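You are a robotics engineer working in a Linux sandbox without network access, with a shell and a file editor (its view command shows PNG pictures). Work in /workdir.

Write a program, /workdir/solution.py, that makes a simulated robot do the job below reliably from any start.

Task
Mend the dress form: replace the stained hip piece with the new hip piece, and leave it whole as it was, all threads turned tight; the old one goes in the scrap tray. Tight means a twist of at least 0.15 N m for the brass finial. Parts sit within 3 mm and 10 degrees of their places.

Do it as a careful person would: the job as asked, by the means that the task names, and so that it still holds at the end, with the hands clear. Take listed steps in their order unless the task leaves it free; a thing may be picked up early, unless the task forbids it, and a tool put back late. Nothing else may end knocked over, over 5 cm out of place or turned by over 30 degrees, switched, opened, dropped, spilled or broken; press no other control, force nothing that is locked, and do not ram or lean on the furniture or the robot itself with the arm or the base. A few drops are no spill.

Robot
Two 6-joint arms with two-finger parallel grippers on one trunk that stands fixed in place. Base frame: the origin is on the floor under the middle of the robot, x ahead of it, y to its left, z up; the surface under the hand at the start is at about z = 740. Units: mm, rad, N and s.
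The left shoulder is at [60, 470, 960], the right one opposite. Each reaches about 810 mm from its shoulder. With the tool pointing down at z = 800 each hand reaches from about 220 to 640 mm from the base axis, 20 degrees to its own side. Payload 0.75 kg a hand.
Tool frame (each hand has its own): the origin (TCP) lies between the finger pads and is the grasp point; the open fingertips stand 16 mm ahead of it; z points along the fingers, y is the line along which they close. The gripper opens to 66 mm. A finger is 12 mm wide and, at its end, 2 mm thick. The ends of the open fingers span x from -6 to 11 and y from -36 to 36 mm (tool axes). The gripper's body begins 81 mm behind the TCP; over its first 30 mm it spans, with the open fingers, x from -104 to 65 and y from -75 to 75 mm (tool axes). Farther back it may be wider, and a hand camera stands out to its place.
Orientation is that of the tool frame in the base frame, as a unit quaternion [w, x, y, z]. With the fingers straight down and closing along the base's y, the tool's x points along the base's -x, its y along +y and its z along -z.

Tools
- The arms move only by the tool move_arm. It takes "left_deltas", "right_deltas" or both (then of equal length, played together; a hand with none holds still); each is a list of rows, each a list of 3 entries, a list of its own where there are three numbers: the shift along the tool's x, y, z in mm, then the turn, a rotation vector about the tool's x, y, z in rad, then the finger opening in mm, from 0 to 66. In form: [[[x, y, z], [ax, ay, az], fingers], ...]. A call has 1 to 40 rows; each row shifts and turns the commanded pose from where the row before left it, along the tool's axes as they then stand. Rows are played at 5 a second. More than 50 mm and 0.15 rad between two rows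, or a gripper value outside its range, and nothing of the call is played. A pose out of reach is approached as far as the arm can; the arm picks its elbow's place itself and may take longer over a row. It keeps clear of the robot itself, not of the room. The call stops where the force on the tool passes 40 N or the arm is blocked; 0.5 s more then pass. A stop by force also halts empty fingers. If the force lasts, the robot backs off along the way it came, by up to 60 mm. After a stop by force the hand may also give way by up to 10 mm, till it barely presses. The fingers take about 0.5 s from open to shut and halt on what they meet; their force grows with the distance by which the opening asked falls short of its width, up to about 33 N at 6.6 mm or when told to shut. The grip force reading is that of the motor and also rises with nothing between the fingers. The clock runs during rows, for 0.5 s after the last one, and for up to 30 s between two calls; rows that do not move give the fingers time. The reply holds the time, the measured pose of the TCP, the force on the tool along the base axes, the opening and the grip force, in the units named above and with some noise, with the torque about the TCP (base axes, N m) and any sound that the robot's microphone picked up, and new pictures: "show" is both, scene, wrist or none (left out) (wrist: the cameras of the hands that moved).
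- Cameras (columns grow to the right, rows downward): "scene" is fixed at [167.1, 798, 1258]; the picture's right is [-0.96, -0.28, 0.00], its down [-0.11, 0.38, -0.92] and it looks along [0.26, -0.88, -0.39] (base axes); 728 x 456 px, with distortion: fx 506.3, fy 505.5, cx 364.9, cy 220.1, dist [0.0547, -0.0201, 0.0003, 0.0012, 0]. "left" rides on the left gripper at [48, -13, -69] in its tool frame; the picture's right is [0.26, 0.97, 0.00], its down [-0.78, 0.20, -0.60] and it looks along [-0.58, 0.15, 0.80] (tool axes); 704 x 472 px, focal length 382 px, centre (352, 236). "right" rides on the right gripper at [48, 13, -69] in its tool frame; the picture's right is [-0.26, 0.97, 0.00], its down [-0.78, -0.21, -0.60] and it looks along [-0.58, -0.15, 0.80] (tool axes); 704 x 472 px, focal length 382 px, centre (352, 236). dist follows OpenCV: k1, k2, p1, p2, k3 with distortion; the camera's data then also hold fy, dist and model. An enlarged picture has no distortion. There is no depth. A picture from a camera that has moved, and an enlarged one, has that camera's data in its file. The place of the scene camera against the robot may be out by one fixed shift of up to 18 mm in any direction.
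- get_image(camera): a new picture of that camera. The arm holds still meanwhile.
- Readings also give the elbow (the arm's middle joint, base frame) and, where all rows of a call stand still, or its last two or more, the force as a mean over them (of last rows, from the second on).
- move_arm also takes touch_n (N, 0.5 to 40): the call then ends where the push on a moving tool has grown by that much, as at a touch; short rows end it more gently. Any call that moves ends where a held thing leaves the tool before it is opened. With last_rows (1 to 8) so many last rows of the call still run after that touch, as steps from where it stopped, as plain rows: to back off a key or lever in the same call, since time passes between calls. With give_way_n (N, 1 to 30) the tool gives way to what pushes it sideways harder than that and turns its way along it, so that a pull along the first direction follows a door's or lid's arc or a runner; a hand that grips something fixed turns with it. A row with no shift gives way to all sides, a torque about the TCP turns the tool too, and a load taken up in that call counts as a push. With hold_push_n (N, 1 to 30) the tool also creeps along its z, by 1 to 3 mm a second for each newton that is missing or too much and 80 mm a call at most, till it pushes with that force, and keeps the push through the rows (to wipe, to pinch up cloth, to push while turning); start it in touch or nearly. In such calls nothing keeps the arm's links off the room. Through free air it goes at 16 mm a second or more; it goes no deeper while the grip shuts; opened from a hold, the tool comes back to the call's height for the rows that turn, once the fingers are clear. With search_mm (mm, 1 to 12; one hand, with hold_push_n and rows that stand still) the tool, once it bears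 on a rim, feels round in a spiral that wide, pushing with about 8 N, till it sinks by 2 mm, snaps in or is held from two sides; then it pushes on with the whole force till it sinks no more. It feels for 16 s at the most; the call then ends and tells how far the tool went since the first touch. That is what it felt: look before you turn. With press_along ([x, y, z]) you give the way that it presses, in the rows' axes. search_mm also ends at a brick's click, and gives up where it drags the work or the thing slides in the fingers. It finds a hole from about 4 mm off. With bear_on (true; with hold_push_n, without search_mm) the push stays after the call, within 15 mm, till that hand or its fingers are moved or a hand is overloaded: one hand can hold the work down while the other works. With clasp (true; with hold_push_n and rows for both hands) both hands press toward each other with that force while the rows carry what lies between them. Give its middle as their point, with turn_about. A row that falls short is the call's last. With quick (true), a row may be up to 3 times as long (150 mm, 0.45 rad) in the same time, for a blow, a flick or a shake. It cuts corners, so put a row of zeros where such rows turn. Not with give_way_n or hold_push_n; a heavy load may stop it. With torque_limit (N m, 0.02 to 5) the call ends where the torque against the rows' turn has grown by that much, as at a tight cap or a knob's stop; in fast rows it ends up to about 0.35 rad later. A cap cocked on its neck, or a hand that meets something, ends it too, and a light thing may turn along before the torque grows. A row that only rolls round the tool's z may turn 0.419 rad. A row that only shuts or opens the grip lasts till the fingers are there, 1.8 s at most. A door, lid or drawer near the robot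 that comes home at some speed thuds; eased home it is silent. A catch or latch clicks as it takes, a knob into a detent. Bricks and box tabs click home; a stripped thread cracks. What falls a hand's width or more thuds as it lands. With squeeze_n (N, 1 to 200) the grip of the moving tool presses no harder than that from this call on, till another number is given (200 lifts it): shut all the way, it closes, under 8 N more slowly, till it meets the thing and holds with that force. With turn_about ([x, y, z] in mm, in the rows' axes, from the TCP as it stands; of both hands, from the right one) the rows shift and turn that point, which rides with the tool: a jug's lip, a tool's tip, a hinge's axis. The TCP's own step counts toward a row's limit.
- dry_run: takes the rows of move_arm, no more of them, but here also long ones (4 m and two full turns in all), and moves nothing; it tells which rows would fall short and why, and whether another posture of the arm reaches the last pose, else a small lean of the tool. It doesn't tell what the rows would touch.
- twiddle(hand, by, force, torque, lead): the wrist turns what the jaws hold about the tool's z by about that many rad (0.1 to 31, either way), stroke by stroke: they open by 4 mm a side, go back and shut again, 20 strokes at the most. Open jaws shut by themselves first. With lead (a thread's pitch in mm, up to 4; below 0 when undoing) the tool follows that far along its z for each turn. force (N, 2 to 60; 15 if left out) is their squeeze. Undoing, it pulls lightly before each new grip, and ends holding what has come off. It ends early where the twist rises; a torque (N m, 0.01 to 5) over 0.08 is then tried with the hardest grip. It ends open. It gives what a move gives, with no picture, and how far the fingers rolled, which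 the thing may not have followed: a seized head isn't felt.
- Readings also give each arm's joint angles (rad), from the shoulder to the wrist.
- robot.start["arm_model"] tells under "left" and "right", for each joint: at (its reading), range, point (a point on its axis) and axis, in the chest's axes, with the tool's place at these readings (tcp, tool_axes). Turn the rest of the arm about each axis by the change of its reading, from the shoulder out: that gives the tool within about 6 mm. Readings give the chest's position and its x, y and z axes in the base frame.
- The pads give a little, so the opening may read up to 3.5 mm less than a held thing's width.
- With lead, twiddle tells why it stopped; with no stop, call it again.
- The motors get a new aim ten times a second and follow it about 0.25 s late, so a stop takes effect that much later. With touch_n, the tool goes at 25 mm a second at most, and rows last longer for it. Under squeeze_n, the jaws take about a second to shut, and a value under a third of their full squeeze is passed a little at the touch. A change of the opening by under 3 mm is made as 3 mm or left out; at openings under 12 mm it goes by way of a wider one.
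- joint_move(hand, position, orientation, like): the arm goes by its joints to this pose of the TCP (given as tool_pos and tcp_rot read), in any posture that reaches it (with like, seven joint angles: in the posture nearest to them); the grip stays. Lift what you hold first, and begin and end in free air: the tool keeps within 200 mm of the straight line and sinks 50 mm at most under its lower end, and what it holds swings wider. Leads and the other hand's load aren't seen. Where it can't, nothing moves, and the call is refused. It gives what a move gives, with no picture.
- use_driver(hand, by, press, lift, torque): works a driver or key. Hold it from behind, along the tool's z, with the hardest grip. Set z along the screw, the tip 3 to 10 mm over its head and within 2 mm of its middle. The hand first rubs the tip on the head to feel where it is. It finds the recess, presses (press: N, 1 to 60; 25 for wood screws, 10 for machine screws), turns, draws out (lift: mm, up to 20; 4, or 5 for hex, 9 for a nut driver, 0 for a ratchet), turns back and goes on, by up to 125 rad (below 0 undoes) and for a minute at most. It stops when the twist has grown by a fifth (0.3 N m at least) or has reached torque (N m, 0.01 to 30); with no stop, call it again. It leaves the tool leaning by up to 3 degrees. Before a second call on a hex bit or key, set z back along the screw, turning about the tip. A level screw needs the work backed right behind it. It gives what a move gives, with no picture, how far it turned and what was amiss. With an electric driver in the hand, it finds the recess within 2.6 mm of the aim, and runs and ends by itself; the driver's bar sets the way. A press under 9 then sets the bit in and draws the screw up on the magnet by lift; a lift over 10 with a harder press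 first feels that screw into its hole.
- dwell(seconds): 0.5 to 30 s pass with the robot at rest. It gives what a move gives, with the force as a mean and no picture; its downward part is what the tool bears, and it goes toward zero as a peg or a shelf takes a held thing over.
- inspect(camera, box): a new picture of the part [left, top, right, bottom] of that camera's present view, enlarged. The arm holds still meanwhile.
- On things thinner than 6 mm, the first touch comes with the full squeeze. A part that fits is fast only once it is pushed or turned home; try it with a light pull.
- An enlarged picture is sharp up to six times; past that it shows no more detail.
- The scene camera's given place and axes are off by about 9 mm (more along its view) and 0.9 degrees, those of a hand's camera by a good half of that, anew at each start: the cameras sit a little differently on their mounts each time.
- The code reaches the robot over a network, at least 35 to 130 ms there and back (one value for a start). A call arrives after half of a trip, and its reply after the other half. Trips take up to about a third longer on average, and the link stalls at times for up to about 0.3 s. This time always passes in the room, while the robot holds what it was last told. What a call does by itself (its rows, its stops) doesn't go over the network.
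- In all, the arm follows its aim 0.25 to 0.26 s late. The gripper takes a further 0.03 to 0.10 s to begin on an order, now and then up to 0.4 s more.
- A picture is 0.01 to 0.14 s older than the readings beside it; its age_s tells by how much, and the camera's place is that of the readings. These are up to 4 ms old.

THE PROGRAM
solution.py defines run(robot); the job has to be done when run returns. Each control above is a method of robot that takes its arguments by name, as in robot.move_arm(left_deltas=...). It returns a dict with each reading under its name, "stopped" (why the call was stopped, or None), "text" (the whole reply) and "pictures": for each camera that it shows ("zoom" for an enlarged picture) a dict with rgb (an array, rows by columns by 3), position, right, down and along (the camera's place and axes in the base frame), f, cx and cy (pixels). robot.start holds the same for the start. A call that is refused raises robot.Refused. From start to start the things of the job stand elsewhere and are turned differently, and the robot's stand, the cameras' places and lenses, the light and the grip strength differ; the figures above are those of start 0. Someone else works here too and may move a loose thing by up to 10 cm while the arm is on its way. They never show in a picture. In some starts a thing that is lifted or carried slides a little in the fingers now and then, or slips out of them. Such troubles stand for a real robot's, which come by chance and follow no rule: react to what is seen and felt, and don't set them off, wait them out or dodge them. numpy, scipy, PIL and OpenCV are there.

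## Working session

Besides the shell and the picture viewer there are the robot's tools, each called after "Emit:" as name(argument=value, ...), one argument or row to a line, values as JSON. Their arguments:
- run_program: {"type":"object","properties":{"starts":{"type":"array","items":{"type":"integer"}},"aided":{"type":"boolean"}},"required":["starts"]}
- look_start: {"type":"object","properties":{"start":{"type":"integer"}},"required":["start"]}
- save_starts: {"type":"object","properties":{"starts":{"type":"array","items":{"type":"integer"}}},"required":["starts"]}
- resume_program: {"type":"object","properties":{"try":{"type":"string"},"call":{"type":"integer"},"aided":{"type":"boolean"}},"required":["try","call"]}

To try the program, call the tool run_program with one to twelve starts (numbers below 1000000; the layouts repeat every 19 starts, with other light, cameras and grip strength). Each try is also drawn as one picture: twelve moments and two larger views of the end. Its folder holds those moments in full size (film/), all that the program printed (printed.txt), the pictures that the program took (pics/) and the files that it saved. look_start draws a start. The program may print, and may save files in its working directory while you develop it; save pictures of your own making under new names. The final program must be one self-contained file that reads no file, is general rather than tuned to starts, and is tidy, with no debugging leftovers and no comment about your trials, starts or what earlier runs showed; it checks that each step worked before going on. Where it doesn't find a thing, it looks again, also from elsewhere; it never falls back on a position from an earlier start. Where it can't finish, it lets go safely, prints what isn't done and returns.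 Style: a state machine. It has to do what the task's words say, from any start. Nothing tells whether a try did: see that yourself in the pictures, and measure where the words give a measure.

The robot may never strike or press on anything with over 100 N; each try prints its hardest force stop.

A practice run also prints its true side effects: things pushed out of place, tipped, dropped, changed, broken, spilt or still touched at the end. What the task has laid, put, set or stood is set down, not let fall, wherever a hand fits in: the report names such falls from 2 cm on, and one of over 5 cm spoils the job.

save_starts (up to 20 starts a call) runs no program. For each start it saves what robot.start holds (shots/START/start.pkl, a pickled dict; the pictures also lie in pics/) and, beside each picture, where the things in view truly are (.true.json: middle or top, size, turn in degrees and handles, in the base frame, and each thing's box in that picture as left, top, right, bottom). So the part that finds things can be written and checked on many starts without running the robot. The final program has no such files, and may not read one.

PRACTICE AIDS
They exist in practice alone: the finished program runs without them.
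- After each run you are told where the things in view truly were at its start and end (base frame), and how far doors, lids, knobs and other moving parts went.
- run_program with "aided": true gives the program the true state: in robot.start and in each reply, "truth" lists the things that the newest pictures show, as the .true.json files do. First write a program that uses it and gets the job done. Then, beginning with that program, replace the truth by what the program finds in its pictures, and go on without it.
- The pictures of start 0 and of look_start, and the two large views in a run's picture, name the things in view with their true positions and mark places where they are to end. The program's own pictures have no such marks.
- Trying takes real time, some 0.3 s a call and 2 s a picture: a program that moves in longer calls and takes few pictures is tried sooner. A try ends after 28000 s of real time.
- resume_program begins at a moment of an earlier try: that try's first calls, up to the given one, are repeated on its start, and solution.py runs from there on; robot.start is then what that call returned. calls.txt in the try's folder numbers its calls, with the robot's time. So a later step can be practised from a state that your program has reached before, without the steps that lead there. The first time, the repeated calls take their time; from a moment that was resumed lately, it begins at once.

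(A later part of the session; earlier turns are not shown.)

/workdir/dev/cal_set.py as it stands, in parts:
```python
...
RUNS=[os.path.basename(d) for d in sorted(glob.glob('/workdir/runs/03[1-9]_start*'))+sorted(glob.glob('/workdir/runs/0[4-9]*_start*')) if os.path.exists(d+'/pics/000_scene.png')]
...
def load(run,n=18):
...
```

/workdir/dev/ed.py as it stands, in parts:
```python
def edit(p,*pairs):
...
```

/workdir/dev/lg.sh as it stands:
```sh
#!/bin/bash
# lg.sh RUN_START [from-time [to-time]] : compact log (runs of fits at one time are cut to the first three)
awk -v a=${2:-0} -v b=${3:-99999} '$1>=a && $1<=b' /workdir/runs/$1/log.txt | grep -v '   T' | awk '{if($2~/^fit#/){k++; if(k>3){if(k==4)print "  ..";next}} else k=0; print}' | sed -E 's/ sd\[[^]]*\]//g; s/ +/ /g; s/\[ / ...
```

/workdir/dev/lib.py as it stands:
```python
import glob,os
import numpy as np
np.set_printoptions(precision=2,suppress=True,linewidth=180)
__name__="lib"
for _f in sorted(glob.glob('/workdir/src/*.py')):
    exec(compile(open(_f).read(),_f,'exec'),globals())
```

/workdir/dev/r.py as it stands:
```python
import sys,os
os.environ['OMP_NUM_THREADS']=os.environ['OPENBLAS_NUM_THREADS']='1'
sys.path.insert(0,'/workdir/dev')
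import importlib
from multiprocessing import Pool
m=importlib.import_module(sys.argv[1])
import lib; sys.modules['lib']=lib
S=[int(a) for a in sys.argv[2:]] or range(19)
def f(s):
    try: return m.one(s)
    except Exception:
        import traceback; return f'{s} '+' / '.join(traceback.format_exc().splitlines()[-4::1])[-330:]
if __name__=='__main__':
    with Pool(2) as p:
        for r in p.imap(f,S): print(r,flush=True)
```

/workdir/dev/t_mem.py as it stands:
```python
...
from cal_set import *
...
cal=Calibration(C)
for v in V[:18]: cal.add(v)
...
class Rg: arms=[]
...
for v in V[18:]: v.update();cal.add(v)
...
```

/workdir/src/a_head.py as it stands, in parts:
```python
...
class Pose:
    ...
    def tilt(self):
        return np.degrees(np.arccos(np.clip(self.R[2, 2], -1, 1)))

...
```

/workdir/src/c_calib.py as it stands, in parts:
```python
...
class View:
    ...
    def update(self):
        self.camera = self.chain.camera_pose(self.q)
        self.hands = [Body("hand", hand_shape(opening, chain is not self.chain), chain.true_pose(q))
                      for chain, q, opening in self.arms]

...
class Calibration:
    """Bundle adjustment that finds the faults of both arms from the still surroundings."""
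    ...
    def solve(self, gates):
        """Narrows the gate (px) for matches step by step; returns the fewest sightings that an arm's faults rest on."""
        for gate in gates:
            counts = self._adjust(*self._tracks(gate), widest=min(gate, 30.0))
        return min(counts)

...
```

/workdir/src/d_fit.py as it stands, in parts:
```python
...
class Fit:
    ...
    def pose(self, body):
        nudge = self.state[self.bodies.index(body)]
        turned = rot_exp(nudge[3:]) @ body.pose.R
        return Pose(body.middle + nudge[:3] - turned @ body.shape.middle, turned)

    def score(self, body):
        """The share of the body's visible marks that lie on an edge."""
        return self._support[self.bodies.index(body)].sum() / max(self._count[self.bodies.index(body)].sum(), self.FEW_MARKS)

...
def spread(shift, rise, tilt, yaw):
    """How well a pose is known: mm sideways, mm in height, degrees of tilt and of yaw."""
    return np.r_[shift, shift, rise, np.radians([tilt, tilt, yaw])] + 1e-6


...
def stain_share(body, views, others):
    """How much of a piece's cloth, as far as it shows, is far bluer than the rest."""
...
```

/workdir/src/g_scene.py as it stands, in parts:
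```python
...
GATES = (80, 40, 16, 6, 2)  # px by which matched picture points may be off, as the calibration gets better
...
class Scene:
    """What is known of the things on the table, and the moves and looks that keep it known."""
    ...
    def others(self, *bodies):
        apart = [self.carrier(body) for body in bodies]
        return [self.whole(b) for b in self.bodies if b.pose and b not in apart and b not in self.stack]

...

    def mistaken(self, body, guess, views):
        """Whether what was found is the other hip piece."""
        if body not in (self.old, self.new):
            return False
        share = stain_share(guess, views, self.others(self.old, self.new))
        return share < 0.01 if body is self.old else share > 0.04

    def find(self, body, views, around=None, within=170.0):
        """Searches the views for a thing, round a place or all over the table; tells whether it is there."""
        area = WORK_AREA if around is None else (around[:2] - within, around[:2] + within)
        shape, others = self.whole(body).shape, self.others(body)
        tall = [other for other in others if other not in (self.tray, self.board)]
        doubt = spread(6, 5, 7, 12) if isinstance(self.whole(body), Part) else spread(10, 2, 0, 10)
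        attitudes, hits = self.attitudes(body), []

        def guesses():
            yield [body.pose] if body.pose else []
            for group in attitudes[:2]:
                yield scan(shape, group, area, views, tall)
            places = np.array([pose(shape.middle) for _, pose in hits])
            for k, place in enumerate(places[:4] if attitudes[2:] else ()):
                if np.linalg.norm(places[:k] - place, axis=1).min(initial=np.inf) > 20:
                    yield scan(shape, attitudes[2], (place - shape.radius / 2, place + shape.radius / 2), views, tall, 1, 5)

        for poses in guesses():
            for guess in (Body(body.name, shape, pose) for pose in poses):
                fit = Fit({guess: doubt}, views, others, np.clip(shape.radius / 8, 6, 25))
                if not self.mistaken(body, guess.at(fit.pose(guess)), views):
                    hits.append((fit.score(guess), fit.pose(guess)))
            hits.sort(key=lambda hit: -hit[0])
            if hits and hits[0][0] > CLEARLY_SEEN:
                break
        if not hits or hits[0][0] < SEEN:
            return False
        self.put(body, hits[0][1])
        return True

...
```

```bash
cd /workdir && cat dev/dbg.py dev/x_drop.py; cat solution.py
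```

```text
"development logging: wraps the program's classes"
import sys; sys.path.insert(0,'/workdir/dev')
import lib, pickle, time, os
from lib import *
LOG=open('log.txt','w',buffering=1)
G=dict(rig=None,T={},n=0,calls=0)
def log(*a): print(f"{G['rig'].reply['time_s'] if G['rig'] else 0:6.1f}",*a,file=LOG)
lib.log=log
def wrapm(cls,name,fn):
    old=getattr(cls,name)
    setattr(cls,name,lambda s,*a,**k: fn(old,s,*a,**k))
def _init(old,s,robot):
    class W:
        def __getattr__(w,k):
            f=getattr(robot,k)
            if not callable(f) or k=='Refused': return f
            def g(*a,**kw): G['calls']+=1;return f(*a,**kw)
            return g
    old(s,W());G['rig']=s
wrapm(Rig,'__init__',_init)
def _note(old,s,r):
    old(s,r)
    for t in r.get('truth',[]): G['T'][t['name']]=t
    if r['stopped']: log('STOP',r['stopped'])
    if any('out of reach' in k for k in r): log('SHORT',[(k,r[k]) for k in r if 'out of reach' in k])
wrapm(Rig,'note',_note)
def d6(a,b): d=a.to(b);return np.r_[d[:3],np.degrees(d[3:])].round(1)
def ps(p): return f"{p.p.round(1)} yaw{np.degrees(p.yaw()):.0f} tilt{p.tilt():.1f}"
def draw(v,bodies,others=(),size=520):
    S=[Sighting(b,v,[o for o in list(bodies)+list(others) if o is not b],1.0) for b in bodies]
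    im=v.image.rgb[...,::-1].copy();im=(255*(im/255.)**0.8).astype(np.uint8)
    for b,s in zip(bodies,S):
        votes=s.pull(b.pose,v.camera,0.2)[4]
        for u,k in zip(s.uv,votes): cv2.circle(im,tuple((u*16).astype(int)),20,(0,255,0) if k>0.4 else (0,0,255),-1,cv2.LINE_AA,4)
    return im
os.makedirs('f',exist_ok=True)
def _fit(old,s,spreads,views,others=(),reach=6.0,*a,**k):
    old(s,spreads,views,others,reach,*a,**k);G['n']+=1
    log(f"  fit#{G['n']}",len(views),' | '.join(f"{b.name} s{s.score(b):.2f} n{int(s._count[i].sum())} d{d6(b.pose,s.pose(b))}" for i,b in enumerate(s.bodies)))
    if len(views)<=4:
        B=[b.at(s.pose(b)) for b in s.bodies]
        cv2.imwrite(f"f/{G['n']:03d}.jpg",np.hstack([draw(v.nudged(d),B,others) for v,d in zip(views,s.state[len(B):])]),[1,80])
        if False:
            W=[copy.copy(v) for v in views]
            for w in W: w._tones={};w.hands=[Body(h.name,None,h.pose) for h in w.hands];w.rgb=cv2.imencode('.jpg',w.rgb,[1,97])[1]
            pickle.dump(dict(views=W,bodies=[(b.name,b.pose,s.pose(b),spreads[b],b.shape.height) for b in s.bodies],others=[(b.name,b.pose) for b in others],T=dict(G['T'])),open(f"f/{G['n']:03d}.pkl",'wb'))
wrapm(Fit,'__init__',_fit)
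def _go(old,s,arm,q,**k):
    t=time.time();old(s,arm,q,**k);log('  go',arm.hand,q.round(2),'err',d6(arm.tool,arm.chain.true_pose(q))[:3])
wrapm(Scene,'go',_go)
def _solve(old,s,g):
    t=time.time();n=old(s,g);log('calib',n,f'{time.time()-t:.0f}s');return n
wrapm(Calibration,'solve',_solve)
def _settle(old,s,goal,*a,**k):
    c=G['calls'];b=d6(s.tool,goal);m=old(s,goal,*a,**k);log('  settle',s.hand,b,'->',d6(s.tool,goal),f"miss {m:.1f} n{G['calls']-c}");return m
wrapm(Arm,'settle',_settle)
def _glide(old,s,goal,*a,**k):
    old(s,goal,*a,**k);log('  glide',s.hand,goal.p.round(0),'left',d6(s.tool,goal),'F',s.rig.reply[s.hand+'_force'])
wrapm(Arm,'glide',_glide)
def _jaws(old,s,o,**k):
    old(s,o,**k);log('  jaws',s.hand,o,k,s.opening)
wrapm(Arm,'set_jaws',_jaws)
def truth(): return '; '.join(f"{k[:14]} {t['centre']} {t['yaw']} {t['tilt']}" for k,t in G['T'].items() if 'centre' in t and 'leaf' not in k)
def dump(sc,name,J=None,state='decide'):
    pickle.dump(dict(state=state,time=sc.rig.reply['time_s'],pos=[sc.rig.reply[h+'_tool_pos'] for h in HANDS],tight=J and J.tight,grip=J and J.hands.grip,missing=J and [b.name for b in J.missing],poses={b.name:b.pose for b in sc.bodies},floor=sc.floor,top=sc.table_top,stack={b.name:z for b,z in sc.stack.items()},T=G['T'],calls=G['calls'],
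        arms=[dict(faults=a.chain.faults,q=a.q,command=a.command,friction=a.friction,doubt=a.doubt,drift=a.drift,jaws=a.jaws,held=a.held and a.held.name,carry=a.carry) for a in sc.rig.arms],
        start={k:v if k!='pictures' else {h:dict(p,rgb=np.zeros(p['rgb'].shape[:2]+(0,),np.uint8)) for h,p in v.items()} for k,v in sc.rig.robot.start.items()}),open(name,'wb'))

def _state(name):
    def w(old,s):
        G['job']=s;log(f"== {name} call {G['calls']}",s.part.name if s.part and name in('take','put') else '');log('   T',truth())
        if name in('decide','recover','put') and s.explored: dump(s.scene,f"s{G['calls']}.pkl",s,name)
        try: return old(s)
        except Exception as e: log('!!',repr(e));raise
    wrapm(Job,name,w)
for n in 'explore decide unscrew take put tighten inspect recover'.split(): _state(n)
def _way(old,s,*a):
    t=time.time();w=old(s,*a);log(f'  way {w.arm.hand} dip{w.grip.dip} az{heading((w.place@w.grip.pose).R@[-1,0,1]):.0f} cost{w.cost:.0f}',ps(w.place),f'{time.time()-t:.0f}s');return w
wrapm(Reach,'way_to_take',_way);wrapm(Reach,'way_to_put',_way)
def _meas(old,s,*a):
    old(s,*a);log(f'  height {s.height:.2f} stand',ps(s.scene.stand.pose),[(G['T'].get(k,{}).get('centre'),G['T'].get(k,{}).get('yaw')) for k in('dress form stand','brass finial')])
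wrapm(Wrench,'measure',_meas)
def _swing(old,s,az,**k):
    old(s,az,**k)
    if s.arm.jaws==0: log(f'  swing {az:.0f} twist {s.arm.twist:.2f} open {s.arm.opening} off',d6(s.arm.tool,s.pose(az))[:3],'F',s.scene.rig.reply[s.arm.hand+'_force'],'H',s.helper.tool.p.round(1),s.scene.rig.reply[s.helper.hand+'_force'])
wrapm(Wrench,'swing',_swing)
def resume(robot,path):
    D=pickle.load(open(path,'rb'))
    class W:
        def __getattr__(s,k): return getattr(robot,k)
    w=W();w.start=D['start']
    J=Job(w);sc=J.scene;by={b.name:b for b in sc.bodies}
    for b in sc.bodies: b.pose=D['poses'][b.name]
    sc.floor=D['floor'];sc.table_top=D.get('top',([260,-500],[900,500]));sc.stack={by[n]:z for n,z in D['stack'].items()};G['T']=D['T'];G['calls']=D['calls']
    for a,d in zip(J.rig.arms,D['arms']):
        a.chain.faults=d['faults'];a.q=d['q'];a.command=d['command'];a.friction=d['friction'];a.doubt=d['doubt'];a.drift=d['drift'];a.jaws=d['jaws'];a.held=d['held'] and by[d['held']];a.carry=d['carry']
    J.explored=True;J.tight=D['tight'];J.hands.grip=D['grip'];J.missing=[by[n] for n in D['missing']]
    J.rig.note(J.rig.robot.dwell(seconds=0.5))
    J.state=State[D.get('state','decide').upper()]
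    return J

SERVO=open('servo.pkl','wb')
def _play(old,s,rows,*a,**k):
    q0=s.q
    old(s,rows,*a,**k);r=s.rig.reply
    pickle.dump(dict(hand=s.hand,t=r['time_s'],q0=q0,q=s.q,command=s.command,F=r[s.hand+'_force'],M=r[s.hand+'_wrist_torque'],held=bool(s.held),jaws=s.jaws,n=len(rows),tag=G.get('tag'),friction=s.friction),SERVO);SERVO.flush();G['tag']=None
wrapm(Arm,'play',_play)
def _follow(old,s,path,free=True,relax=True,**k):
    G['tag']=('follow',np.array([s.q,*path])[-5:],free,relax);return old(s,path,free,relax,**k)
wrapm(Arm,'follow',_follow)
def _nudge(old,s,q,*a,**k):
    G['tag']=('nudge',np.array([s.q,q]),True,True);return old(s,q,*a,**k)
wrapm(Arm,'nudge',_nudge)
def main(robot,path=None):
    try:
        if robot.start['time_s']>0:
            if path is None:
                for f in sorted(glob.glob('/workdir/runs/*/s[0-9]*.pkl'),reverse=True):
                    D=pickle.load(open(f,'rb'))
                    if abs(D.get('time',-9)-robot.start['time_s'])<1.0 and np.abs(np.array(D['pos'])-[robot.start[h+'_tool_pos'] for h in HANDS]).max()<1.5: path=f;break
            log('resume',path);J=resume(robot,path);J.run(J.state)
        else: Job(robot).run()
    finally: log('END',truth())
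"practice only: lets a carried part fall once, to try the recovery"
from dbg import *
PLAN={}
def arm_plan(robot,table):
    t=[t for t in robot.start.get('truth',[]) if 'stand' in t['name']]
    PLAN['table']=table;PLAN['n']={}
def _go(old,s,arm,q,**k):
    if arm.held and 'todo' not in PLAN:
        x=G['T']['dress form stand']['centre'];key=min(PLAN['xy'],key=lambda k:np.hypot(*np.subtract(PLAN['xy'][k],x[:2])))
        PLAN['todo']=list(PLAN['table'].get(key,[]));log('drops',key,PLAN['todo'])
    if arm.held:
        n=PLAN['n'][arm.held.name]=PLAN['n'].get(arm.held.name,0)+1
        for d in PLAN['todo']:
            name,nth,share,tilt=d
            if name in arm.held.name and n==nth:
                PLAN['todo'].remove(d);way=s.route(arm,q)
                path=[q for a,b in zip([arm.q,*way],way) for q in eased(a,b,arm.chain,0.6)]
                path=path[:max(1,int(share*len(path)))];arm.follow(path)
                if tilt: arm.follow([arm.q+[0,0,0,0,0,tilt*k/5] for k in range(1,6)])
                log('DROP',arm.held.name,ps(arm.held.pose));print('(forced drop)',arm.held.name)
                arm.set_jaws(66);arm.rig.note(arm.rig.robot.dwell(seconds=1.0));arm.set_jaws(0)
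                raise Trouble('forced drop')
    return old(s,arm,q,**k)
wrapm(Scene,'go',_go)
PLAN['xy']={k:pickle.load(open(f'/workdir/dev/cal_{k}.pkl','rb'))['truth']['dress form stand']['centre'][:2] for k in range(19)}
import sys; sys.path.insert(0,'/workdir/dev')
from dbg import *
import x_drop
def run(robot):
    Job.PATIENCE=14
    x_drop.arm_plan(robot,{0:[('bust',1,0.5,0.9),('finial',2,0.5,0)],1:[('stained',1,0.5,1.2),('finial',1,0.7,0)],2:[('new',1,0.5,1.4),('ring',2,0.5,0)],
      3:[('bust',2,0.3,0),('finial',2,0.9,0),('finial',3,0.3,0)],4:[('finial',1,0.9,0),('bust',1,0.8,0)],5:[('bust',2,0.6,0.8),('new',1,0.3,1.4)],
      6:[('finial',2,0.2,0),('stained',1,0.3,1.4)],9:[('bust',1,0.4,0),('finial',2,0.6,0)],11:[('bust',2,0.5,0.9),('ring',1,0.6,0)],13:[('stained',1,0.5,1.2),('bust',2,0.2,0.5)]})
    main(robot)
```

```bash
cd /workdir && cat runs/036_start13/printed.txt | tail -20; grep -n "==\|!!\|DROP" runs/036_start13/log.txt | head -60; W=170 dev/lg.sh 036_start13 0 9999 | sed -n '/DROP/,$p' | head -70
```

```text
(forced drop) stained hip piece
PUT: forced drop
TAKE: the stained hip piece is not where it was
TAKE: the new hip piece is not where it was
RECOVER: the new hip piece is nowhere to be seen
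RECOVER: the new hip piece is nowhere to be seen
Not done: the new hip piece is not on the form; the bust piece is not on the form; the neck ring is not on the form; the finial is not on the form; the finial has not been tightened; the new hip piece was not found again
1:   0.0 == explore call 0 
46: 149.9 == decide call 28 
48: 149.9 == unscrew call 28 
148: 397.5 == put call 136 
162: 424.1 == decide call 148 
164: 424.1 == take call 148 neck ring
176: 438.0 == put call 157 neck ring
186: 452.6 == decide call 165 
188: 452.6 == take call 165 bust piece
201: 475.8 == put call 175 bust piece
211: 490.8 == decide call 183 
213: 490.8 == take call 183 stained hip piece
225: 510.9 == put call 193 stained hip piece
228: 523.5 DROP stained hip piece [346.1 -95.1 915.8] yaw-69 tilt60.6
231: 528.5 !! Trouble('forced drop')
232: 528.5 == recover call 199 
325: 779.8 == decide call 251 
327: 779.8 == take call 251 stained hip piece
334: 787.6 !! Lost('the stained hip piece is not where it was')
335: 787.6 == recover call 255 
346: 808.7 == decide call 263 
348: 808.7 == take call 263 stained hip piece
362: 823.0 == put call 273 stained hip piece
372: 852.5 == decide call 284 
374: 852.5 == take call 284 stained hip piece
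389: 881.0 == put call 299 stained hip piece
403: 906.5 == decide call 312 
405: 906.5 == take call 312 new hip piece
411: 921.3 !! Lost('the new hip piece is not where it was')
412: 921.3 == recover call 315 
544:1230.0 !! Hopeless('the new hip piece is nowhere to be seen')
545:1230.0 == recover call 372 
689:1555.5 !! Hopeless('the new hip piece is nowhere to be seen')
 523.5 DROP stained hip [346.1 -95.1 915.8] yaw-69 tilt60.6
 524.5 jaws right 66 {} 65.6
 528.5 jaws right 0 {} 0.0
 528.5 !! Trouble('forced drop')
 528.5 == recover call 199 
 530.3 jaws right 45 {} 45.1
 535.6 go right [1.22 0.78 0.75 -0.08 1.86 1.43] err [1 0.3 -1.1]
 541.1 go right [0.5 0.59 1.15 0.32 1.75 -1.08] err [0.1 -0.7 0.3]
 544.3 go right [0.59 -0.06 2.11 0.53 1.04 -0.19] err [0.5 -1.5 -1.9]
 546.8 go right [1.18 0.03 1.92 -0.1 1.07 0.84] err [-0.3 -0.8 -0.3]
 546.8 fit#57 4 stained hip s0.14 n829 d[2.6 0.6 0 5.8 -5 -6.2]
 546.8 fit#58 4 stained hip s0.18 n332 d[-0.8 4.2 0.7 3.8 -1.5 4.9]
 546.8 fit#59 4 stained hip s0.25 n690 d[-3.6 0.7 3.1 8.7 3.9 5.5]
 ..
 556.7 go right [0 -0.51 1.87 0 1.5 -0.3] err [-1.3 -1.3 0.3]
 559.9 go left [0 -0.51 1.87 0.22 1.64 1.34] err [-0.2 -0.9 0.2]
 567.4 go left [0.28 0.47 0.82 -0.83 1.69 -2.09] err [-0.3 -1.3 0.6]
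 571.4 go left [0.09 -0.19 1.53 -0.74 1.94 -0.53] err [-0.3 -1.6 -0.6]
 574.2 go left [-1 -0.14 1.66 0.07 1.47 -1.24] err [0.2 1.5 1.3]
 579.4 go left [-1.14 0.08 1.43 0.8 1.92 0.79] err [1.1 2.1 -1.2]
 583.9 go left [-1.04 -0.14 1.6 0.37 0.95 2.47] err [0.7 0.9 0.1]
 586.9 go left [-0.39 0.11 1.41 0.08 1.35 2.46] err [1.2 0.7 -0.4]
 590.1 go left [-0.29 -0.64 2 0.35 1.37 1.5] err [1.1 1.3 1]
 593.9 go left [0 -0.51 1.87 0 1.5 0.3] err [-0.9 0.1 -0.4]
 597.0 go right [0 -0.51 1.87 -0.22 1.64 -1.34] err [-0.1 0.2 -1.7]
 604.2 go right [-0.28 0.47 0.82 0.83 1.69 2.09] err [-0.1 0.9 0.6]
 608.4 go right [-0.09 -0.19 1.53 0.74 1.94 0.53] err [0.3 0.1 -0.7]
 611.2 go right [1 -0.14 1.66 -0.07 1.47 1.24] err [2 0.8 -0.2]
 616.4 go right [1.14 0.08 1.43 -0.8 1.92 -0.79] err [-0.1 -1.2 1]
 621.0 go right [1.04 -0.14 1.6 -0.37 0.95 -2.47] err [0.7 -0.5 -0.2]
 624.0 go right [0.39 0.11 1.41 -0.08 1.35 -2.46] err [0.8 0.5 -0]
 627.2 go right [0.29 -0.64 2 -0.35 1.37 -1.5] err [-0.6 1 1.8]
 627.2 fit#62 16 stained hip s0.18 n2368 d[-0.8 5.4 1.9 7.4 -1.5 -4.2]
 627.2 fit#63 16 stained hip s0.18 n1671 d[1.3 -3.4 -5.6 -1.5 -0.2 -6]
 627.2 fit#64 16 stained hip s0.24 n1956 d[-2.3 0.6 1 1.9 -5.7 4.2]
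 ..
 660.9 go right [0 -0.51 1.87 0 1.5 -0.3] err [-0.4 -0.1 -2]
 663.9 go left [-0.48 -0.09 2.16 -0.43 1.22 0.56] err [0.5 -0.7 0.6]
 668.8 go left [-0.54 0.16 1.77 -0.22 1.16 2.52] err [0.6 0.8 -0.4]
 673.8 go left [-1.36 0.01 1.98 0.32 1.29 -0.61] err [-0.3 0.4 -0.6]
 677.6 go left [-1.32 0.39 1.43 0.21 1.45 -1.96] err [0.6 -0.2 0.3]
 677.6 fit#69 4 stained hip s0.14 n716 d[3.4 0.3 0.7 0.7 -1.9 -2.5]
 677.6 fit#70 4 stained hip s0.12 n730 d[-1.9 -1.9 -0.2 -5.6 -3.6 -0.1]
 677.6 fit#71 4 stained hip s0.18 n255 d[2 -1 -1.7 -9 1.3 -10.1]
 ..
 686.6 go left [-1 0.34 1.57 0.39 0.97 -2.17] err [-0.9 -1.4 -0.2]
 691.4 go left [-0.8 0.2 1.73 0.29 1.14 0.22] err [0.2 -0.8 -0.9]
 694.6 go left [-0.41 0.33 1.53 -0.09 1.11 1.82] err [-1.4 -0.3 -0.6]
 697.4 go left [-0.36 0.89 0.55 -0.21 1.68 2.57] err [-1.1 -0.9 -5.8]
 697.4 fit#74 4 stained hip s0.19 n350 d[5.5 0.9 -1.7 5.5 -6.3 4.6]
 697.4 fit#75 4 stained hip s0.08 n490 d[-2.6 1.7 1.5 -2.9 1 -2.2]
 697.4 fit#76 4 stained hip s0.14 n334 d[6.2 1.4 -2.2 0.7 -5.5 9.1]
 ..
 708.3 go left [0 -0.51 1.87 0 1.5 0.3] err [0 -0.6 -0]
 711.3 go right [0.47 -0.1 2.15 0.51 1.2 -0.52] err [-1 -1.7 -1.3]
 716.1 go right [0.53 0.16 1.76 0.3 1.13 -2.49] err [-1.9 1.1 -0.7]
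 721.0 go right [1.37 0 1.97 -0.23 1.25 0.64] err [0.3 1.1 -0.4]
 724.8 go right [1.32 0.39 1.4 -0.13 1.42 1.99] err [0.3 0.1 -0.1]
 724.8 fit#83 4 stained hip s0.15 n855 d[-3.6 -1.4 3 2.4 3.7 -5.3]
 724.8 fit#84 4 stained hip s0.10 n499 d[-0.9 1 -1.3 0.1 2.4 8.3]
 724.8 fit#85 4 stained hip s0.20 n452 d[-1.7 0.4 -4 -0.1 1.2 -11]
 ..
 732.9 go right [1.04 0.51 1.28 -0.36 1.14 2.47] err [1.8 -0.8 -0.1]
 737.8 go right [0.89 0.27 1.6 -0.24 1.22 0.15] err [1.2 0.3 0.9]
 741.0 go right [0.47 0.22 1.68 0.08 1 -1.42] err [-1.1 -0.1 0.1]
 743.8 go right [0.34 0.64 1 0.27 1.38 -2.35] err [0.1 1.5 2]
 743.8 fit#88 4 stained hip s0.20 n484 d[-2.3 5.8 -1.3 4.8 -0.2 7.4]
 743.8 fit#89 4 stained hip s0.22 n302 d[3.1 -3.3 0.3 -4.8 -0.3 0.8]
 743.8 fit#90 4 stained hip s0.15 n444 d[-1.1 0.2 -0.7 2.6 -0.7 -9.2]
 ..
```

```bash
cd /workdir && cat dev/cal_set.py dev/lib.py dev/ed.py dev/t_mem.py; ls dev; cat dev/build.sh
```

```text
"survey pictures of whole runs, as Views, with the final faults of the run for reference"
from dv import *
import json,os
RUNS=[os.path.basename(d) for d in sorted(glob.glob('/workdir/runs/03[1-9]_start*'))+sorted(glob.glob('/workdir/runs/0[4-9]*_start*')) if os.path.exists(d+'/pics/000_scene.png')]
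class A: pass
def load(run,n=18):
    k=int(run.split('start')[1]);st=pickle.load(open(f'/workdir/shots/{k%19}/start.pkl','rb'))
    ref=sorted(glob.glob(f'/workdir/runs/{run}/s[0-9]*.pkl'))or sorted(glob.glob(f'/workdir/runs/03*_start{k}/s[0-9]*.pkl'))
    D=pickle.load(open(ref[-1],'rb')) if ref else None
    if D: st=D['start']
    arms={}
    for h in HANDS:
        a=arms[h]=A();a.chain=Chain(h,st);a.q=mirrored(a,HOME);a.opening=66
    V=[]
    for f in [f for f in sorted(glob.glob(f'/workdir/runs/{run}/pics/*.json')) if f.endswith(('left.json','right.json'))][:n]:
        h='left' if 'left' in f else 'right';p=json.load(open(f));a=arms[h];o=arms['right' if h=='left' else 'left']
        p['rgb']=cv2.imread(f[:-4]+'png')[...,::-1]
        tool=Pose(p['position'],nearest_rotation(np.transpose([p[k] for k in('right','down','along')])))@a.chain.mount.inv()
        a.q=a.chain.joints_for([tool],1)[0];o.q=mirrored(o,HOME)
        if len(V)>=18:
            S=[];fh=open(f'/workdir/runs/{run}/servo.pkl','rb')
            try:
                while 1: S.append(pickle.load(fh))
            except EOFError: pass
            a.q=min((s['q'] for s in S if s['hand']==h),key=lambda q:np.linalg.norm(a.chain.read_pose(q).to(tool)*[1,1,1,300,300,300]))
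        V.append(View(p,[a,o]))
    return V,[arms[h].chain for h in HANDS],D and [d['faults'] for d in D['arms']]
def scatter(V,chains,ref):
    "how far the views disagree (mm) on table points, with the reference as truth"
    out=[]
    for P in [(400,250,770),(400,0,850),(400,-250,760)]:
        eyes,rays=[],[]
        for v in V:
            c=v.chain.camera_pose(v.q,ref[chains.index(v.chain)]);x=c.inv()(P)
            if x[2]>50 and abs(x[0]/x[2])<0.92 and abs(x[1]/x[2])<0.62: eyes.append(v.camera.p);rays.append(v.camera.R@unit(x))
        M=np.eye(3)-np.einsum('ni,nj->nij',rays,rays);X=np.linalg.solve(M.sum(0),np.einsum('nij,nj->i',M,eyes))
        out.append(np.sqrt((np.einsum('nij,nj->ni',M,X-np.array(eyes))**2).sum(1).mean()))
    return np.array(out)
import glob,os
import numpy as np
np.set_printoptions(precision=2,suppress=True,linewidth=180)
__name__="lib"
for _f in sorted(glob.glob('/workdir/src/*.py')):
    exec(compile(open(_f).read(),_f,'exec'),globals())
def edit(p,*pairs):
    p='/workdir/'+p;s=open(p).read()
    for a,b in pairs:
        if isinstance(a,tuple):
            i=s.index(a[0]);j=s.index(a[1],i) if a[1] else len(s);s=s[:i]+b+s[j:]
        else:
            assert a in s,(p,a);s=s.replace(a,b)
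    open(p,'w').write(s)
import resource,os
rss('start')
from cal_set import *
rss('imports')
V,C,ref=load(RUNS[3],26);rss('views')
cal=Calibration(C)
for v in V[:18]: cal.add(v)
rss('add');cal.solve(GATES);rss('solve')
class Rg: arms=[]
sc=Scene(Rg);rss('scene')
for b in (sc.leaflet, sc.stand, sc.tray, sc.board, sc.new):
    t=time.time();print(sc.find(b,V[:18],sc.board.pose.p if b is sc.new else None,135),round(time.time()-t));rss(b.name)
for v in V[18:]: v.update();cal.add(v)
rss('add');cal.solve(GATES[-3:]);rss('solve')
sc.face_front(V[18:]);rss('face')
for body in (sc.leaflet, sc.tray, sc.board): sc.fit({body: spread(5, 0.1, 0, 2)}, V, 8)
rss('fits');sc.find_table(V);rss('table')

P.pkl
__pycache__
build.sh
cal_0.pkl
cal_1.pkl
cal_10.pkl
cal_11.pkl
cal_12.pkl
cal_13.pkl
cal_14.pkl
cal_15.pkl
cal_16.pkl
cal_17.pkl
cal_18.pkl
cal_2.pkl
cal_3.pkl
cal_4.pkl
cal_5.pkl
cal_6.pkl
cal_7.pkl
cal_8.pkl
cal_9.pkl
cal_set.py
dbg.py
dv.py
ed.py
faults0.pkl
faults0b.pkl
faults_035_start26.pkl
fit1.py
fit2.py
fit3.py
found_0.pkl
found_1.pkl
found_10.pkl
found_11.pkl
found_12.pkl
found_13.pkl
found_14.pkl
found_15.pkl
found_16.pkl
found_17.pkl
found_18.pkl
found_2.pkl
found_3.pkl
found_4.pkl
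found_5.pkl
found_6.pkl
found_7.pkl
found_8.pkl
found_9.pkl
kin.py
lg.sh
lib.py
moves.py
off.py
pv.py
r.py
rig0.py
sfm.py
shopt.py
shp.py
stub_drop.py
sv.py
sv2.py
sv3.py
sv4.py
t_acc.py
t_att.py
t_cal.py
t_cal2.py
t_cal3.py
t_cal4.py
t_face.py
t_fing.py
t_lie.py
t_log.py
t_mem.py
t_o2.py
t_o3.py
t_ortho.py
t_plan.py
t_sag.py
t_scan.py
t_servo.py
t_srv.py
t_srv2.py
t_survey.py
t_table.py
t_table2.py
top_0.pkl
top_1.pkl
top_10.pkl
top_11.pkl
top_12.pkl
top_13.pkl
top_14.pkl
top_15.pkl
top_16.pkl
top_17.pkl
top_18.pkl
top_2.pkl
top_3.pkl
top_4.pkl
top_5.pkl
top_6.pkl
top_7.pkl
top_8.pkl
top_9.pkl
x.py
x_drop.py
x_torque.py
#!/bin/bash
# builds the self-contained solution.py
cd /workdir; cat src/*.py > solution.py
python3 - <<'P'
import ast,re,collections
s=open('/workdir/solution.py').read();t=ast.parse(s)
words=collections.Counter(re.findall(r'[A-Za-z_][A-Za-z_0-9]*',s))
names=set()
for n in ast.walk(t):
    if isinstance(n,(ast.FunctionDef,ast.ClassDef)): names.add(n.name)
    elif isinstance(n,ast.Name) and isinstance(n.ctx,ast.Store): names.add(n.id)
    elif isinstance(n,ast.Attribute) and isinstance(n.ctx,ast.Store): names.add(n.attr)
    elif isinstance(n,ast.alias): names.add(n.asname or n.name)
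    elif isinstance(n,ast.arg): names.add(n.arg)
print('used once:',sorted(n for n in names if words[n]==1))
print('long:',[(i+1,len(l)) for i,l in enumerate(s.split('\n')) if len(l)>120])
print(len(s.split('\n')),'lines')
P
```

```bash
cd /workdir/dev && python3 - <<'P'
from ed import edit
edit('src/g_scene.py',(('    def mistaken(self','    def find(self, body, views'),'''    def mistaken(self, body, guess, views):
        """Whether what was found is another part: one known to lie there, or the stained hip piece for the new."""
        if any(np.linalg.norm(b.middle - guess.middle) < 20 for b in self.others(body) if isinstance(b, Part)):
            return True
        return body is self.new and stain_share(guess, views, self.others(self.old, self.new)) > 0.03

'''))
P
cat > t_find.py <<'P'
"explore's finds on the survey pictures of past runs"
from cal_set import *
R=[r for r in RUNS if r[:3] in('034','035','036')]
def one(i):
    run=R[i];V,C,ref=load(run,18)
    if ref:
        for c,f in zip(C,ref): c.faults=f
        for v in V: v.update()
    else:
        cal=Calibration(C)
        for v in V: cal.add(v)
        cal.solve(GATES)
    class Rg: arms=[]
    sc=Scene(Rg);o=run
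    T=pickle.load(open(f"/workdir/dev/cal_{int(run.split('start')[1])%19}.pkl",'rb'))['truth']
    for b in (sc.leaflet, sc.stand, sc.tray, sc.board, sc.new):
        t=time.time();ok=sc.find(b,V,sc.board.pose.p if b is sc.new else None,135)
        o+=f' | {b.name[:5]} {ok} {time.time()-t:.0f}s'
    if ok: o+=f" share {stain_share(sc.new,V,sc.others(sc.old,sc.new)):.3f} off {(sc.new.middle-T['new hip piece']['centre']).round(0)} tilt {sc.new.pose.tilt():.0f}/{T['new hip piece']['tilt']} score {Fit({sc.new:spread(1,1,1,1)},V,sc.others(sc.new),3).score(sc.new):.2f}"
    return o
P
time python3 r.py t_find $(seq 0 29)
```

```text
034_start10 | leafl True 7s | stand True 9s | scrap True 4s | spare True 6s | new h True 31s share 0.000 off [-6.  2.  0.] tilt 0/0 score 0.53
034_start11 | leafl True 7s | stand True 9s | scrap True 4s | spare True 5s | new h False 12s
034_start13 | leafl True 7s | stand True 9s | scrap True 3s | spare True 5s | new h True 6s share 0.000 off [11. -4.  0.] tilt 12/12 score 0.59
034_start14 | leafl True 7s | stand True 10s | scrap True 3s | spare True 5s | new h True 5s share 0.000 off [2. 2. 1.] tilt 17/17 score 0.58
034_start15 | leafl True 6s | stand True 9s | scrap True 3s | spare True 5s | new h True 5s share 0.000 off [-4.  2.  1.] tilt 16/16 score 0.62
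034_start16 | leafl True 6s | stand True 9s | scrap True 4s | spare True 5s | new h True 27s share 0.000 off [-1. -2.  3.] tilt 16/15 score 0.47
034_start17 | leafl True 6s | stand True 9s | scrap True 3s | spare True 5s | new h True 5s share 0.000 off [ 9. -8.  2.] tilt 0/0 score 0.56
034_start18 | leafl True 6s | stand True 9s | scrap True 3s | spare True 4s | new h True 24s share 0.000 off [2. 1. 2.] tilt 13/12 score 0.45
035_start19 | leafl True 6s | stand True 8s | scrap True 3s | spare True 4s | new h True 5s share 0.000 off [-1.  2.  2.] tilt 1/0 score 0.55
035_start20 | leafl True 6s | stand True 8s | scrap True 3s | spare True 4s | new h True 21s share 0.000 off [-0. -2.  1.] tilt 14/13 score 0.48
035_start21 | leafl True 6s | stand True 8s | scrap True 3s | spare True 5s | new h True 5s share 0.000 off [ 2. -5.  0.] tilt 0/0 score 0.57
035_start22 | leafl True 6s | stand True 9s | scrap True 3s | spare True 4s | new h True 23s share 0.000 off [-5.  6.  1.] tilt 0/0 score 0.46
035_start23 | leafl True 6s | stand True 8s | scrap True 3s | spare True 4s | new h True 17s share 0.000 off [10.  1.  4.] tilt 0/0 score 0.48
035_start24 | leafl True 5s | stand True 8s | scrap True 3s | spare True 4s | new h True 24s share 0.000 off [3. 0. 1.] tilt 11/10 score 0.46
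035_start25 | leafl True 6s | stand True 8s | scrap True 3s | spare True 5s | new h True 23s share 0.000 off [10. -1.  4.] tilt 1/0 score 0.46
035_start26 | leafl True 6s | stand True 9s | scrap True 3s | spare True 5s | new h True 30s share 0.000 off [ 3. -3.  4.] tilt 12/12 score 0.54
035_start27 | leafl True 6s | stand True 8s | scrap True 3s | spare True 4s | new h True 5s share 0.000 off [ 4. -4.  5.] tilt 1/0 score 0.59
035_start28 | leafl True 6s | stand True 9s | scrap True 3s | spare True 5s | new h True 21s share 0.000 off [ 1.  1. -1.] tilt 18/18 score 0.42
035_start29 | leafl True 6s | stand True 8s | scrap True 3s | spare True 4s | new h True 27s share 0.000 off [-5.  2.  0.] tilt 0/0 score 0.53
035_start30 | leafl True 6s | stand True 9s | scrap True 3s | spare True 5s | new h False 15s
036_start0 | leafl True 5s | stand True 8s | scrap True 3s | spare True 4s | new h True 5s share 0.000 off [0. 1. 2.] tilt 0/0 score 0.61
036_start1 | leafl True 6s | stand True 8s | scrap True 3s | spare True 5s | new h True 5s share 0.000 off [-0. -3.  1.] tilt 13/13 score 0.58
036_start11 | leafl True 6s | stand True 9s | scrap True 3s | spare True 5s | new h False 10s
036_start13 | leafl True 6s | stand True 8s | scrap True 3s | spare True 5s | new h True 5s share 0.000 off [11. -4.  0.] tilt 12/12 score 0.58
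036_start2 | leafl True 6s | stand True 8s | scrap True 3s | spare True 5s | new h True 16s share 0.000 off [ 1. -4.  2.] tilt 0/0 score 0.48
036_start3 | leafl True 6s | stand True 9s | scrap True 3s | spare True 5s | new h True 18s share 0.000 off [-4.  5.  1.] tilt 0/0 score 0.48
036_start4 | leafl True 6s | stand True 9s | scrap True 3s | spare True 4s | new h True 5s share 0.000 off [11.  1.  3.] tilt 1/0 score 0.64
Still running in the background as job /tmp/bash_jobs.1000/84527110cfbe (pid 3587).
```

```bash
cd /workdir; cat /tmp/bash_jobs.1000/84527110cfbe/stdout | tail -4; W=170 dev/lg.sh 036_start11 0 200 | head -70; python3 - <<'P'
import pickle
T=pickle.load(open('/workdir/dev/cal_11.pkl','rb'))['truth']
for k,t in T.items(): print(k,t.get('centre'),t.get('yaw'),t.get('tilt'))
P
```

```text
036_start4 | leafl True 6s | stand True 9s | scrap True 3s | spare True 4s | new h True 5s share 0.000 off [11.  1.  3.] tilt 1/0 score 0.64
036_start5 | leafl True 6s | stand True 9s | scrap True 3s | spare True 4s | new h True 24s share 0.000 off [ 1. -1.  1.] tilt 10/10 score 0.49
036_start6 | leafl True 6s | stand True 8s | scrap True 3s | spare True 5s | new h True 5s share 0.000 off [9. 0. 2.] tilt 0/0 score 0.59
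036_start9 | leafl True 6s | stand True 8s | scrap True 3s | spare True 4s | new h True 19s share 0.000 off [1. 1. 0.] tilt 18/18 score 0.46
 0.0 == explore call 0 
 4.1 go right [0 -0.51 1.87 0 1.5 -0.3] err [0.2 -0.3 -0.2]
 7.7 go left [0 -0.51 1.87 0.22 1.64 1.34] err [-0.2 -0.2 0.3]
 15.3 go left [0.28 0.47 0.82 -0.83 1.69 -2.09] err [-2.1 -0.2 6.5]
 19.5 go left [0.09 -0.19 1.53 -0.74 1.94 -0.53] err [0.9 -1.4 -0.4]
 22.3 go left [-1 -0.14 1.66 0.07 1.47 -1.24] err [1.2 -0.9 -3.5]
 27.6 go left [-1.14 0.08 1.43 0.8 1.92 0.79] err [-0.1 -0.4 -2.7]
 32.2 go left [-1.04 -0.14 1.6 0.37 0.95 2.47] err [-1.6 0 2.8]
 35.2 go left [-0.39 0.11 1.41 0.08 1.35 2.46] err [-2.5 2 -0.5]
 38.5 go left [-0.29 -0.64 2 0.35 1.37 1.5] err [0.9 0.5 -0.8]
 42.3 go left [0 -0.51 1.87 0 1.5 0.3] err [0.5 -0.7 -0.3]
 45.5 go right [0 -0.51 1.87 -0.22 1.64 -1.34] err [-0.2 1.1 -0.5]
 53.0 go right [-0.28 0.47 0.82 0.83 1.69 2.09] err [0.5 -0.3 2.1]
 57.2 go right [-0.09 -0.19 1.53 0.74 1.94 0.53] err [-2.4 0.2 -0.9]
 60.0 go right [1 -0.14 1.66 -0.07 1.47 1.24] err [-2 -1.8 2]
 65.3 go right [1.14 0.08 1.43 -0.8 1.92 -0.79] err [0.4 -1.5 0.2]
 69.9 go right [1.04 -0.14 1.6 -0.37 0.95 -2.47] err [0.6 -0.9 -0.2]
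 73.0 go right [0.39 0.11 1.41 -0.08 1.35 -2.46] err [-0.6 0.9 -1.6]
 76.2 go right [0.29 -0.64 2 -0.35 1.37 -1.5] err [1 -0.2 -0.9]
 76.2 calib 1614 22s
 76.2 fit#1 18 leaflet s0.80 n983 d[10.4 0.6 1.7 0 0 1.9]
 76.2 fit#2 18 leaflet s0.56 n1035 d[10.8 3.8 1.1 0 0 1.8]
 76.2 fit#3 18 stand s0.56 n8551 d[7 -1.1 -1.1 0 0 -2.8]
 ..
 110.0 go right [0 -0.51 1.87 0 1.5 -0.3] err [0.2 0.1 -0.5]
 115.3 go left [-0.34 0.32 1.99 -1.07 1.02 2.18] err [0.5 0.6 -0.2]
 119.2 go left [-0.41 0.33 2.45 -1.83 1.18 1.54] err [0.5 1 -1.6]
 124.2 go left [-1.39 0.07 2.38 -1.34 -0.58 0.97] err [-0.4 0.2 -0.9]
 126.7 go left [-1.59 0.47 1.74 -1.97 -1.14 1.15] err [1 0 -0]
 133.6 go left [0 -0.51 1.87 0 1.5 0.3] err [0.4 2 -0.2]
 138.8 go right [0.45 0.36 1.9 1.21 0.93 -2] err [-0.1 2.4 1.2]
 142.7 go right [0.54 0.37 2.33 2.05 1.1 -1.4] err [1.4 -1.6 1.6]
 147.6 go right [1.38 0.18 2.18 1.54 -0.59 -1] err [-0.1 0.3 -0.3]
 150.1 go right [1.55 0.58 1.5 2.1 -1.19 -1.17] err [1.6 0.6 1]
 150.1 calib 3513 3s
 150.1 fit#11 8 stand s0.57 n5488 d[-0.1 -0.7 0.2 0 0 -0]
 150.1 fit#12 8 stand s0.62 n5483 d[0 -0.8 0.2 0 0 -0]
 150.1 fit#13 26 leaflet s0.79 n1547 d[0.3 -0.8 0.2 0 0 -0.1]
 ..
 150.1 == decide call 28 
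 150.1 == unscrew call 28 
 169.8 go right [0.98 0.49 2.23 0.01 -0.64 0.04] err [0.3 -3.5 -1.7]
 169.8 fit#18 1 stand s0.58 n609 d[-0.3 0.6 0.5 0 0 -0]
 172.7 glide right [366 -21 782] rest[2.6 2.9 3.2] F [0, -0.6, -0.3]
 173.9 settle right [2.6 2.9 3.2 0.7 -0.3 -0.2] -> [-0.2 0.6 -0.1 -0.1 -0.2 0.3] miss 0.6 n1
 175.7 glide right [366 -21 772] rest[-0.2 0.4 -2] F [-3, -5.1, 6.4]
 182.5 go left [-0.96 0.47 1.13 0.09 1.22 0.05] err [0 -0.6 -0.6]
 182.5 fit#19 1 stand s0.57 n237 d[0 -1 -0.2 0 0 0.1]
 182.5 fit#20 1 finial s0.70 n107 d[0 0 0.1 -0.2 -0.1 -0]
 182.5 height 208.00 stand [395 21 739.4] yaw-131 tilt0.0 [([398, 25, 851], -131.0), ([398, 25, 964], -131.0)]
 182.5 settle left [0 -1.6 -0.8 -0.1 0 -0.2] -> [0 -1.6 -0.8 -0.1 0 -0.2] miss 1.8 n0
 185.0 glide left [394 22 974] rest[-0.3 -1 1.7] F [1, 0.3, -0.8]
 188.4 fit#21 2 stand s0.63 n458 d[-0.1 0.2 0.2 0 0 -0]
 188.4 fit#22 2 finial s0.70 n224 d[0 0.1 0.3 -0.2 0.1 0]
 188.4 height 208.00 stand [394.9 21.2 739.6] yaw-131 tilt0.0 [([398, 25, 851], -131.0), ([398, 25, 964], -131.0)]
 192.5 settle left [0.1 -1.1 -1.7 -0.1 0 -0.2] -> [-0.3 0.5 -1.7 0.4 0.1 -0.2] miss 1.1 n3
 193.5 jaws left 0 {'squeeze_n': 200} 24.1
 199.1 swing 27 twist -0.05 open 23.8 off [-1.3 -0.5 0.7] F [-1.9, 4.9, -2.8] H [366.1 -20.9 774] [1.2, 0.4, 12.3]Traceback (most recent call last):
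  File "<stdin>", line 2, in <module>
ModuleNotFoundError: No module named 'lib'
```

```bash
cd /workdir && grep "fit#" runs/036_start11/log.txt | head -12 | cut -c1-140; cd dev; cat > /tmp/t1.py <<'P'
import sys; sys.path.insert(0,'/workdir/dev')
from cal_set import *
run='036_start11';V,C,ref=load(run,18)
for c,f in zip(C,ref): c.faults=f
for v in V: v.update()
class Rg: arms=[]
sc=Scene(Rg)
T=pickle.load(open(f"/workdir/dev/cal_11.pkl",'rb'))['truth']
for k,t in T.items(): print(k,t.get('centre'),t.get('yaw'),t.get('tilt'))
for b in (sc.leaflet, sc.stand, sc.tray, sc.board):
    sc.find(b,V,None,135);print(b.name,b.middle,np.degrees(b.pose.yaw()))
old=Scene.mistaken
def m(s,b,g,v):
    print(g.middle,g.pose.tilt(),stain_share(g,v,s.others(s.old,s.new)),Fit({g:spread(1,1,1,1)},V,sc.others(sc.new),3).score(g));return old(s,b,g,v)
Scene.mistaken=m
print(sc.find(sc.new,V,sc.board.pose.p,135))
P
python3 /tmp/t1.py
```

```text
  76.2   fit#1 18 leaflet s0.80 n983 d[10.4  0.6  1.7  0.   0.   1.9]
  76.2   fit#2 18 leaflet s0.56 n1035 d[10.8  3.8  1.1 -0.   0.   1.8]
  76.2   fit#3 18 stand s0.56 n8551 d[ 7.  -1.1 -1.1  0.   0.  -2.8]
  76.2   fit#4 18 scrap tray s0.58 n2160 d[ 2.2  5.6 -2.7  0.   0.  -3. ]
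  76.2   fit#5 18 spare part board s0.37 n1834 d[-3.7 -1.7 -0.4 -0.  -0.   0.5]
  76.2   fit#6 18 spare part board s0.72 n1450 d[-0.5  1.1 -2.3  0.   0.  -0.6]
  76.2   fit#7 18 new hip piece s0.51 n2382 d[-2.1  4.   2.2  4.3  1.8  1.4]
  76.2   fit#8 18 new hip piece s0.09 n1175 d[-1.8 -0.6 -5.6 -7.2 -5.2 -4.3]
  76.2   fit#9 18 new hip piece s0.13 n2144 d[ 1.5  0.2 -6.   5.7  1.5 -0.1]
  76.2   fit#10 18 new hip piece s0.51 n2382 d[  1.6  -6.2  -7.3 -16.6  -6.1   1.4]
 150.1   fit#11 8 stand s0.57 n5488 d[-0.1 -0.7  0.2  0.   0.  -0. ]
 150.1   fit#12 8 stand s0.62 n5483 d[-0.  -0.8  0.2  0.   0.  -0. ]
dress form stand [398.0, 25.0, 851.0] -131.0 0
new hip piece [469.0, 287.0, 778.0] 22.0 19
bust piece [397.0, 26.0, 894.0] -131.0 0
brass finial [398.0, 25.0, 964.0] -131.0 0
stained hip piece [398.0, 25.0, 819.0] -131.0 0
form scrap None -64.0 None
spare part board [411.0, 393.0, 746.0] -107.0 0
oak neck ring [398.0, 25.0, 943.0] -131.0 0
scrap tray [444.0, -201.0, 757.0] -64.0 0
leaflet [687.66   7.34 873.19] -90.03492626581789
stand [394.5   21.72 849.89] 49.11988947794074
scrap tray [ 437.41 -203.11  755.16] 25.24871768231587
spare part board [408.56 389.4  744.37] 72.33029929180863
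[466.14 283.69 778.77] 19.61619814694564 0.033100056742954416 0.5091632471760306
[454.61 282.69 772.1 ] 174.4762516809855 0.08584240871236387 0.16623435249034524
False
```

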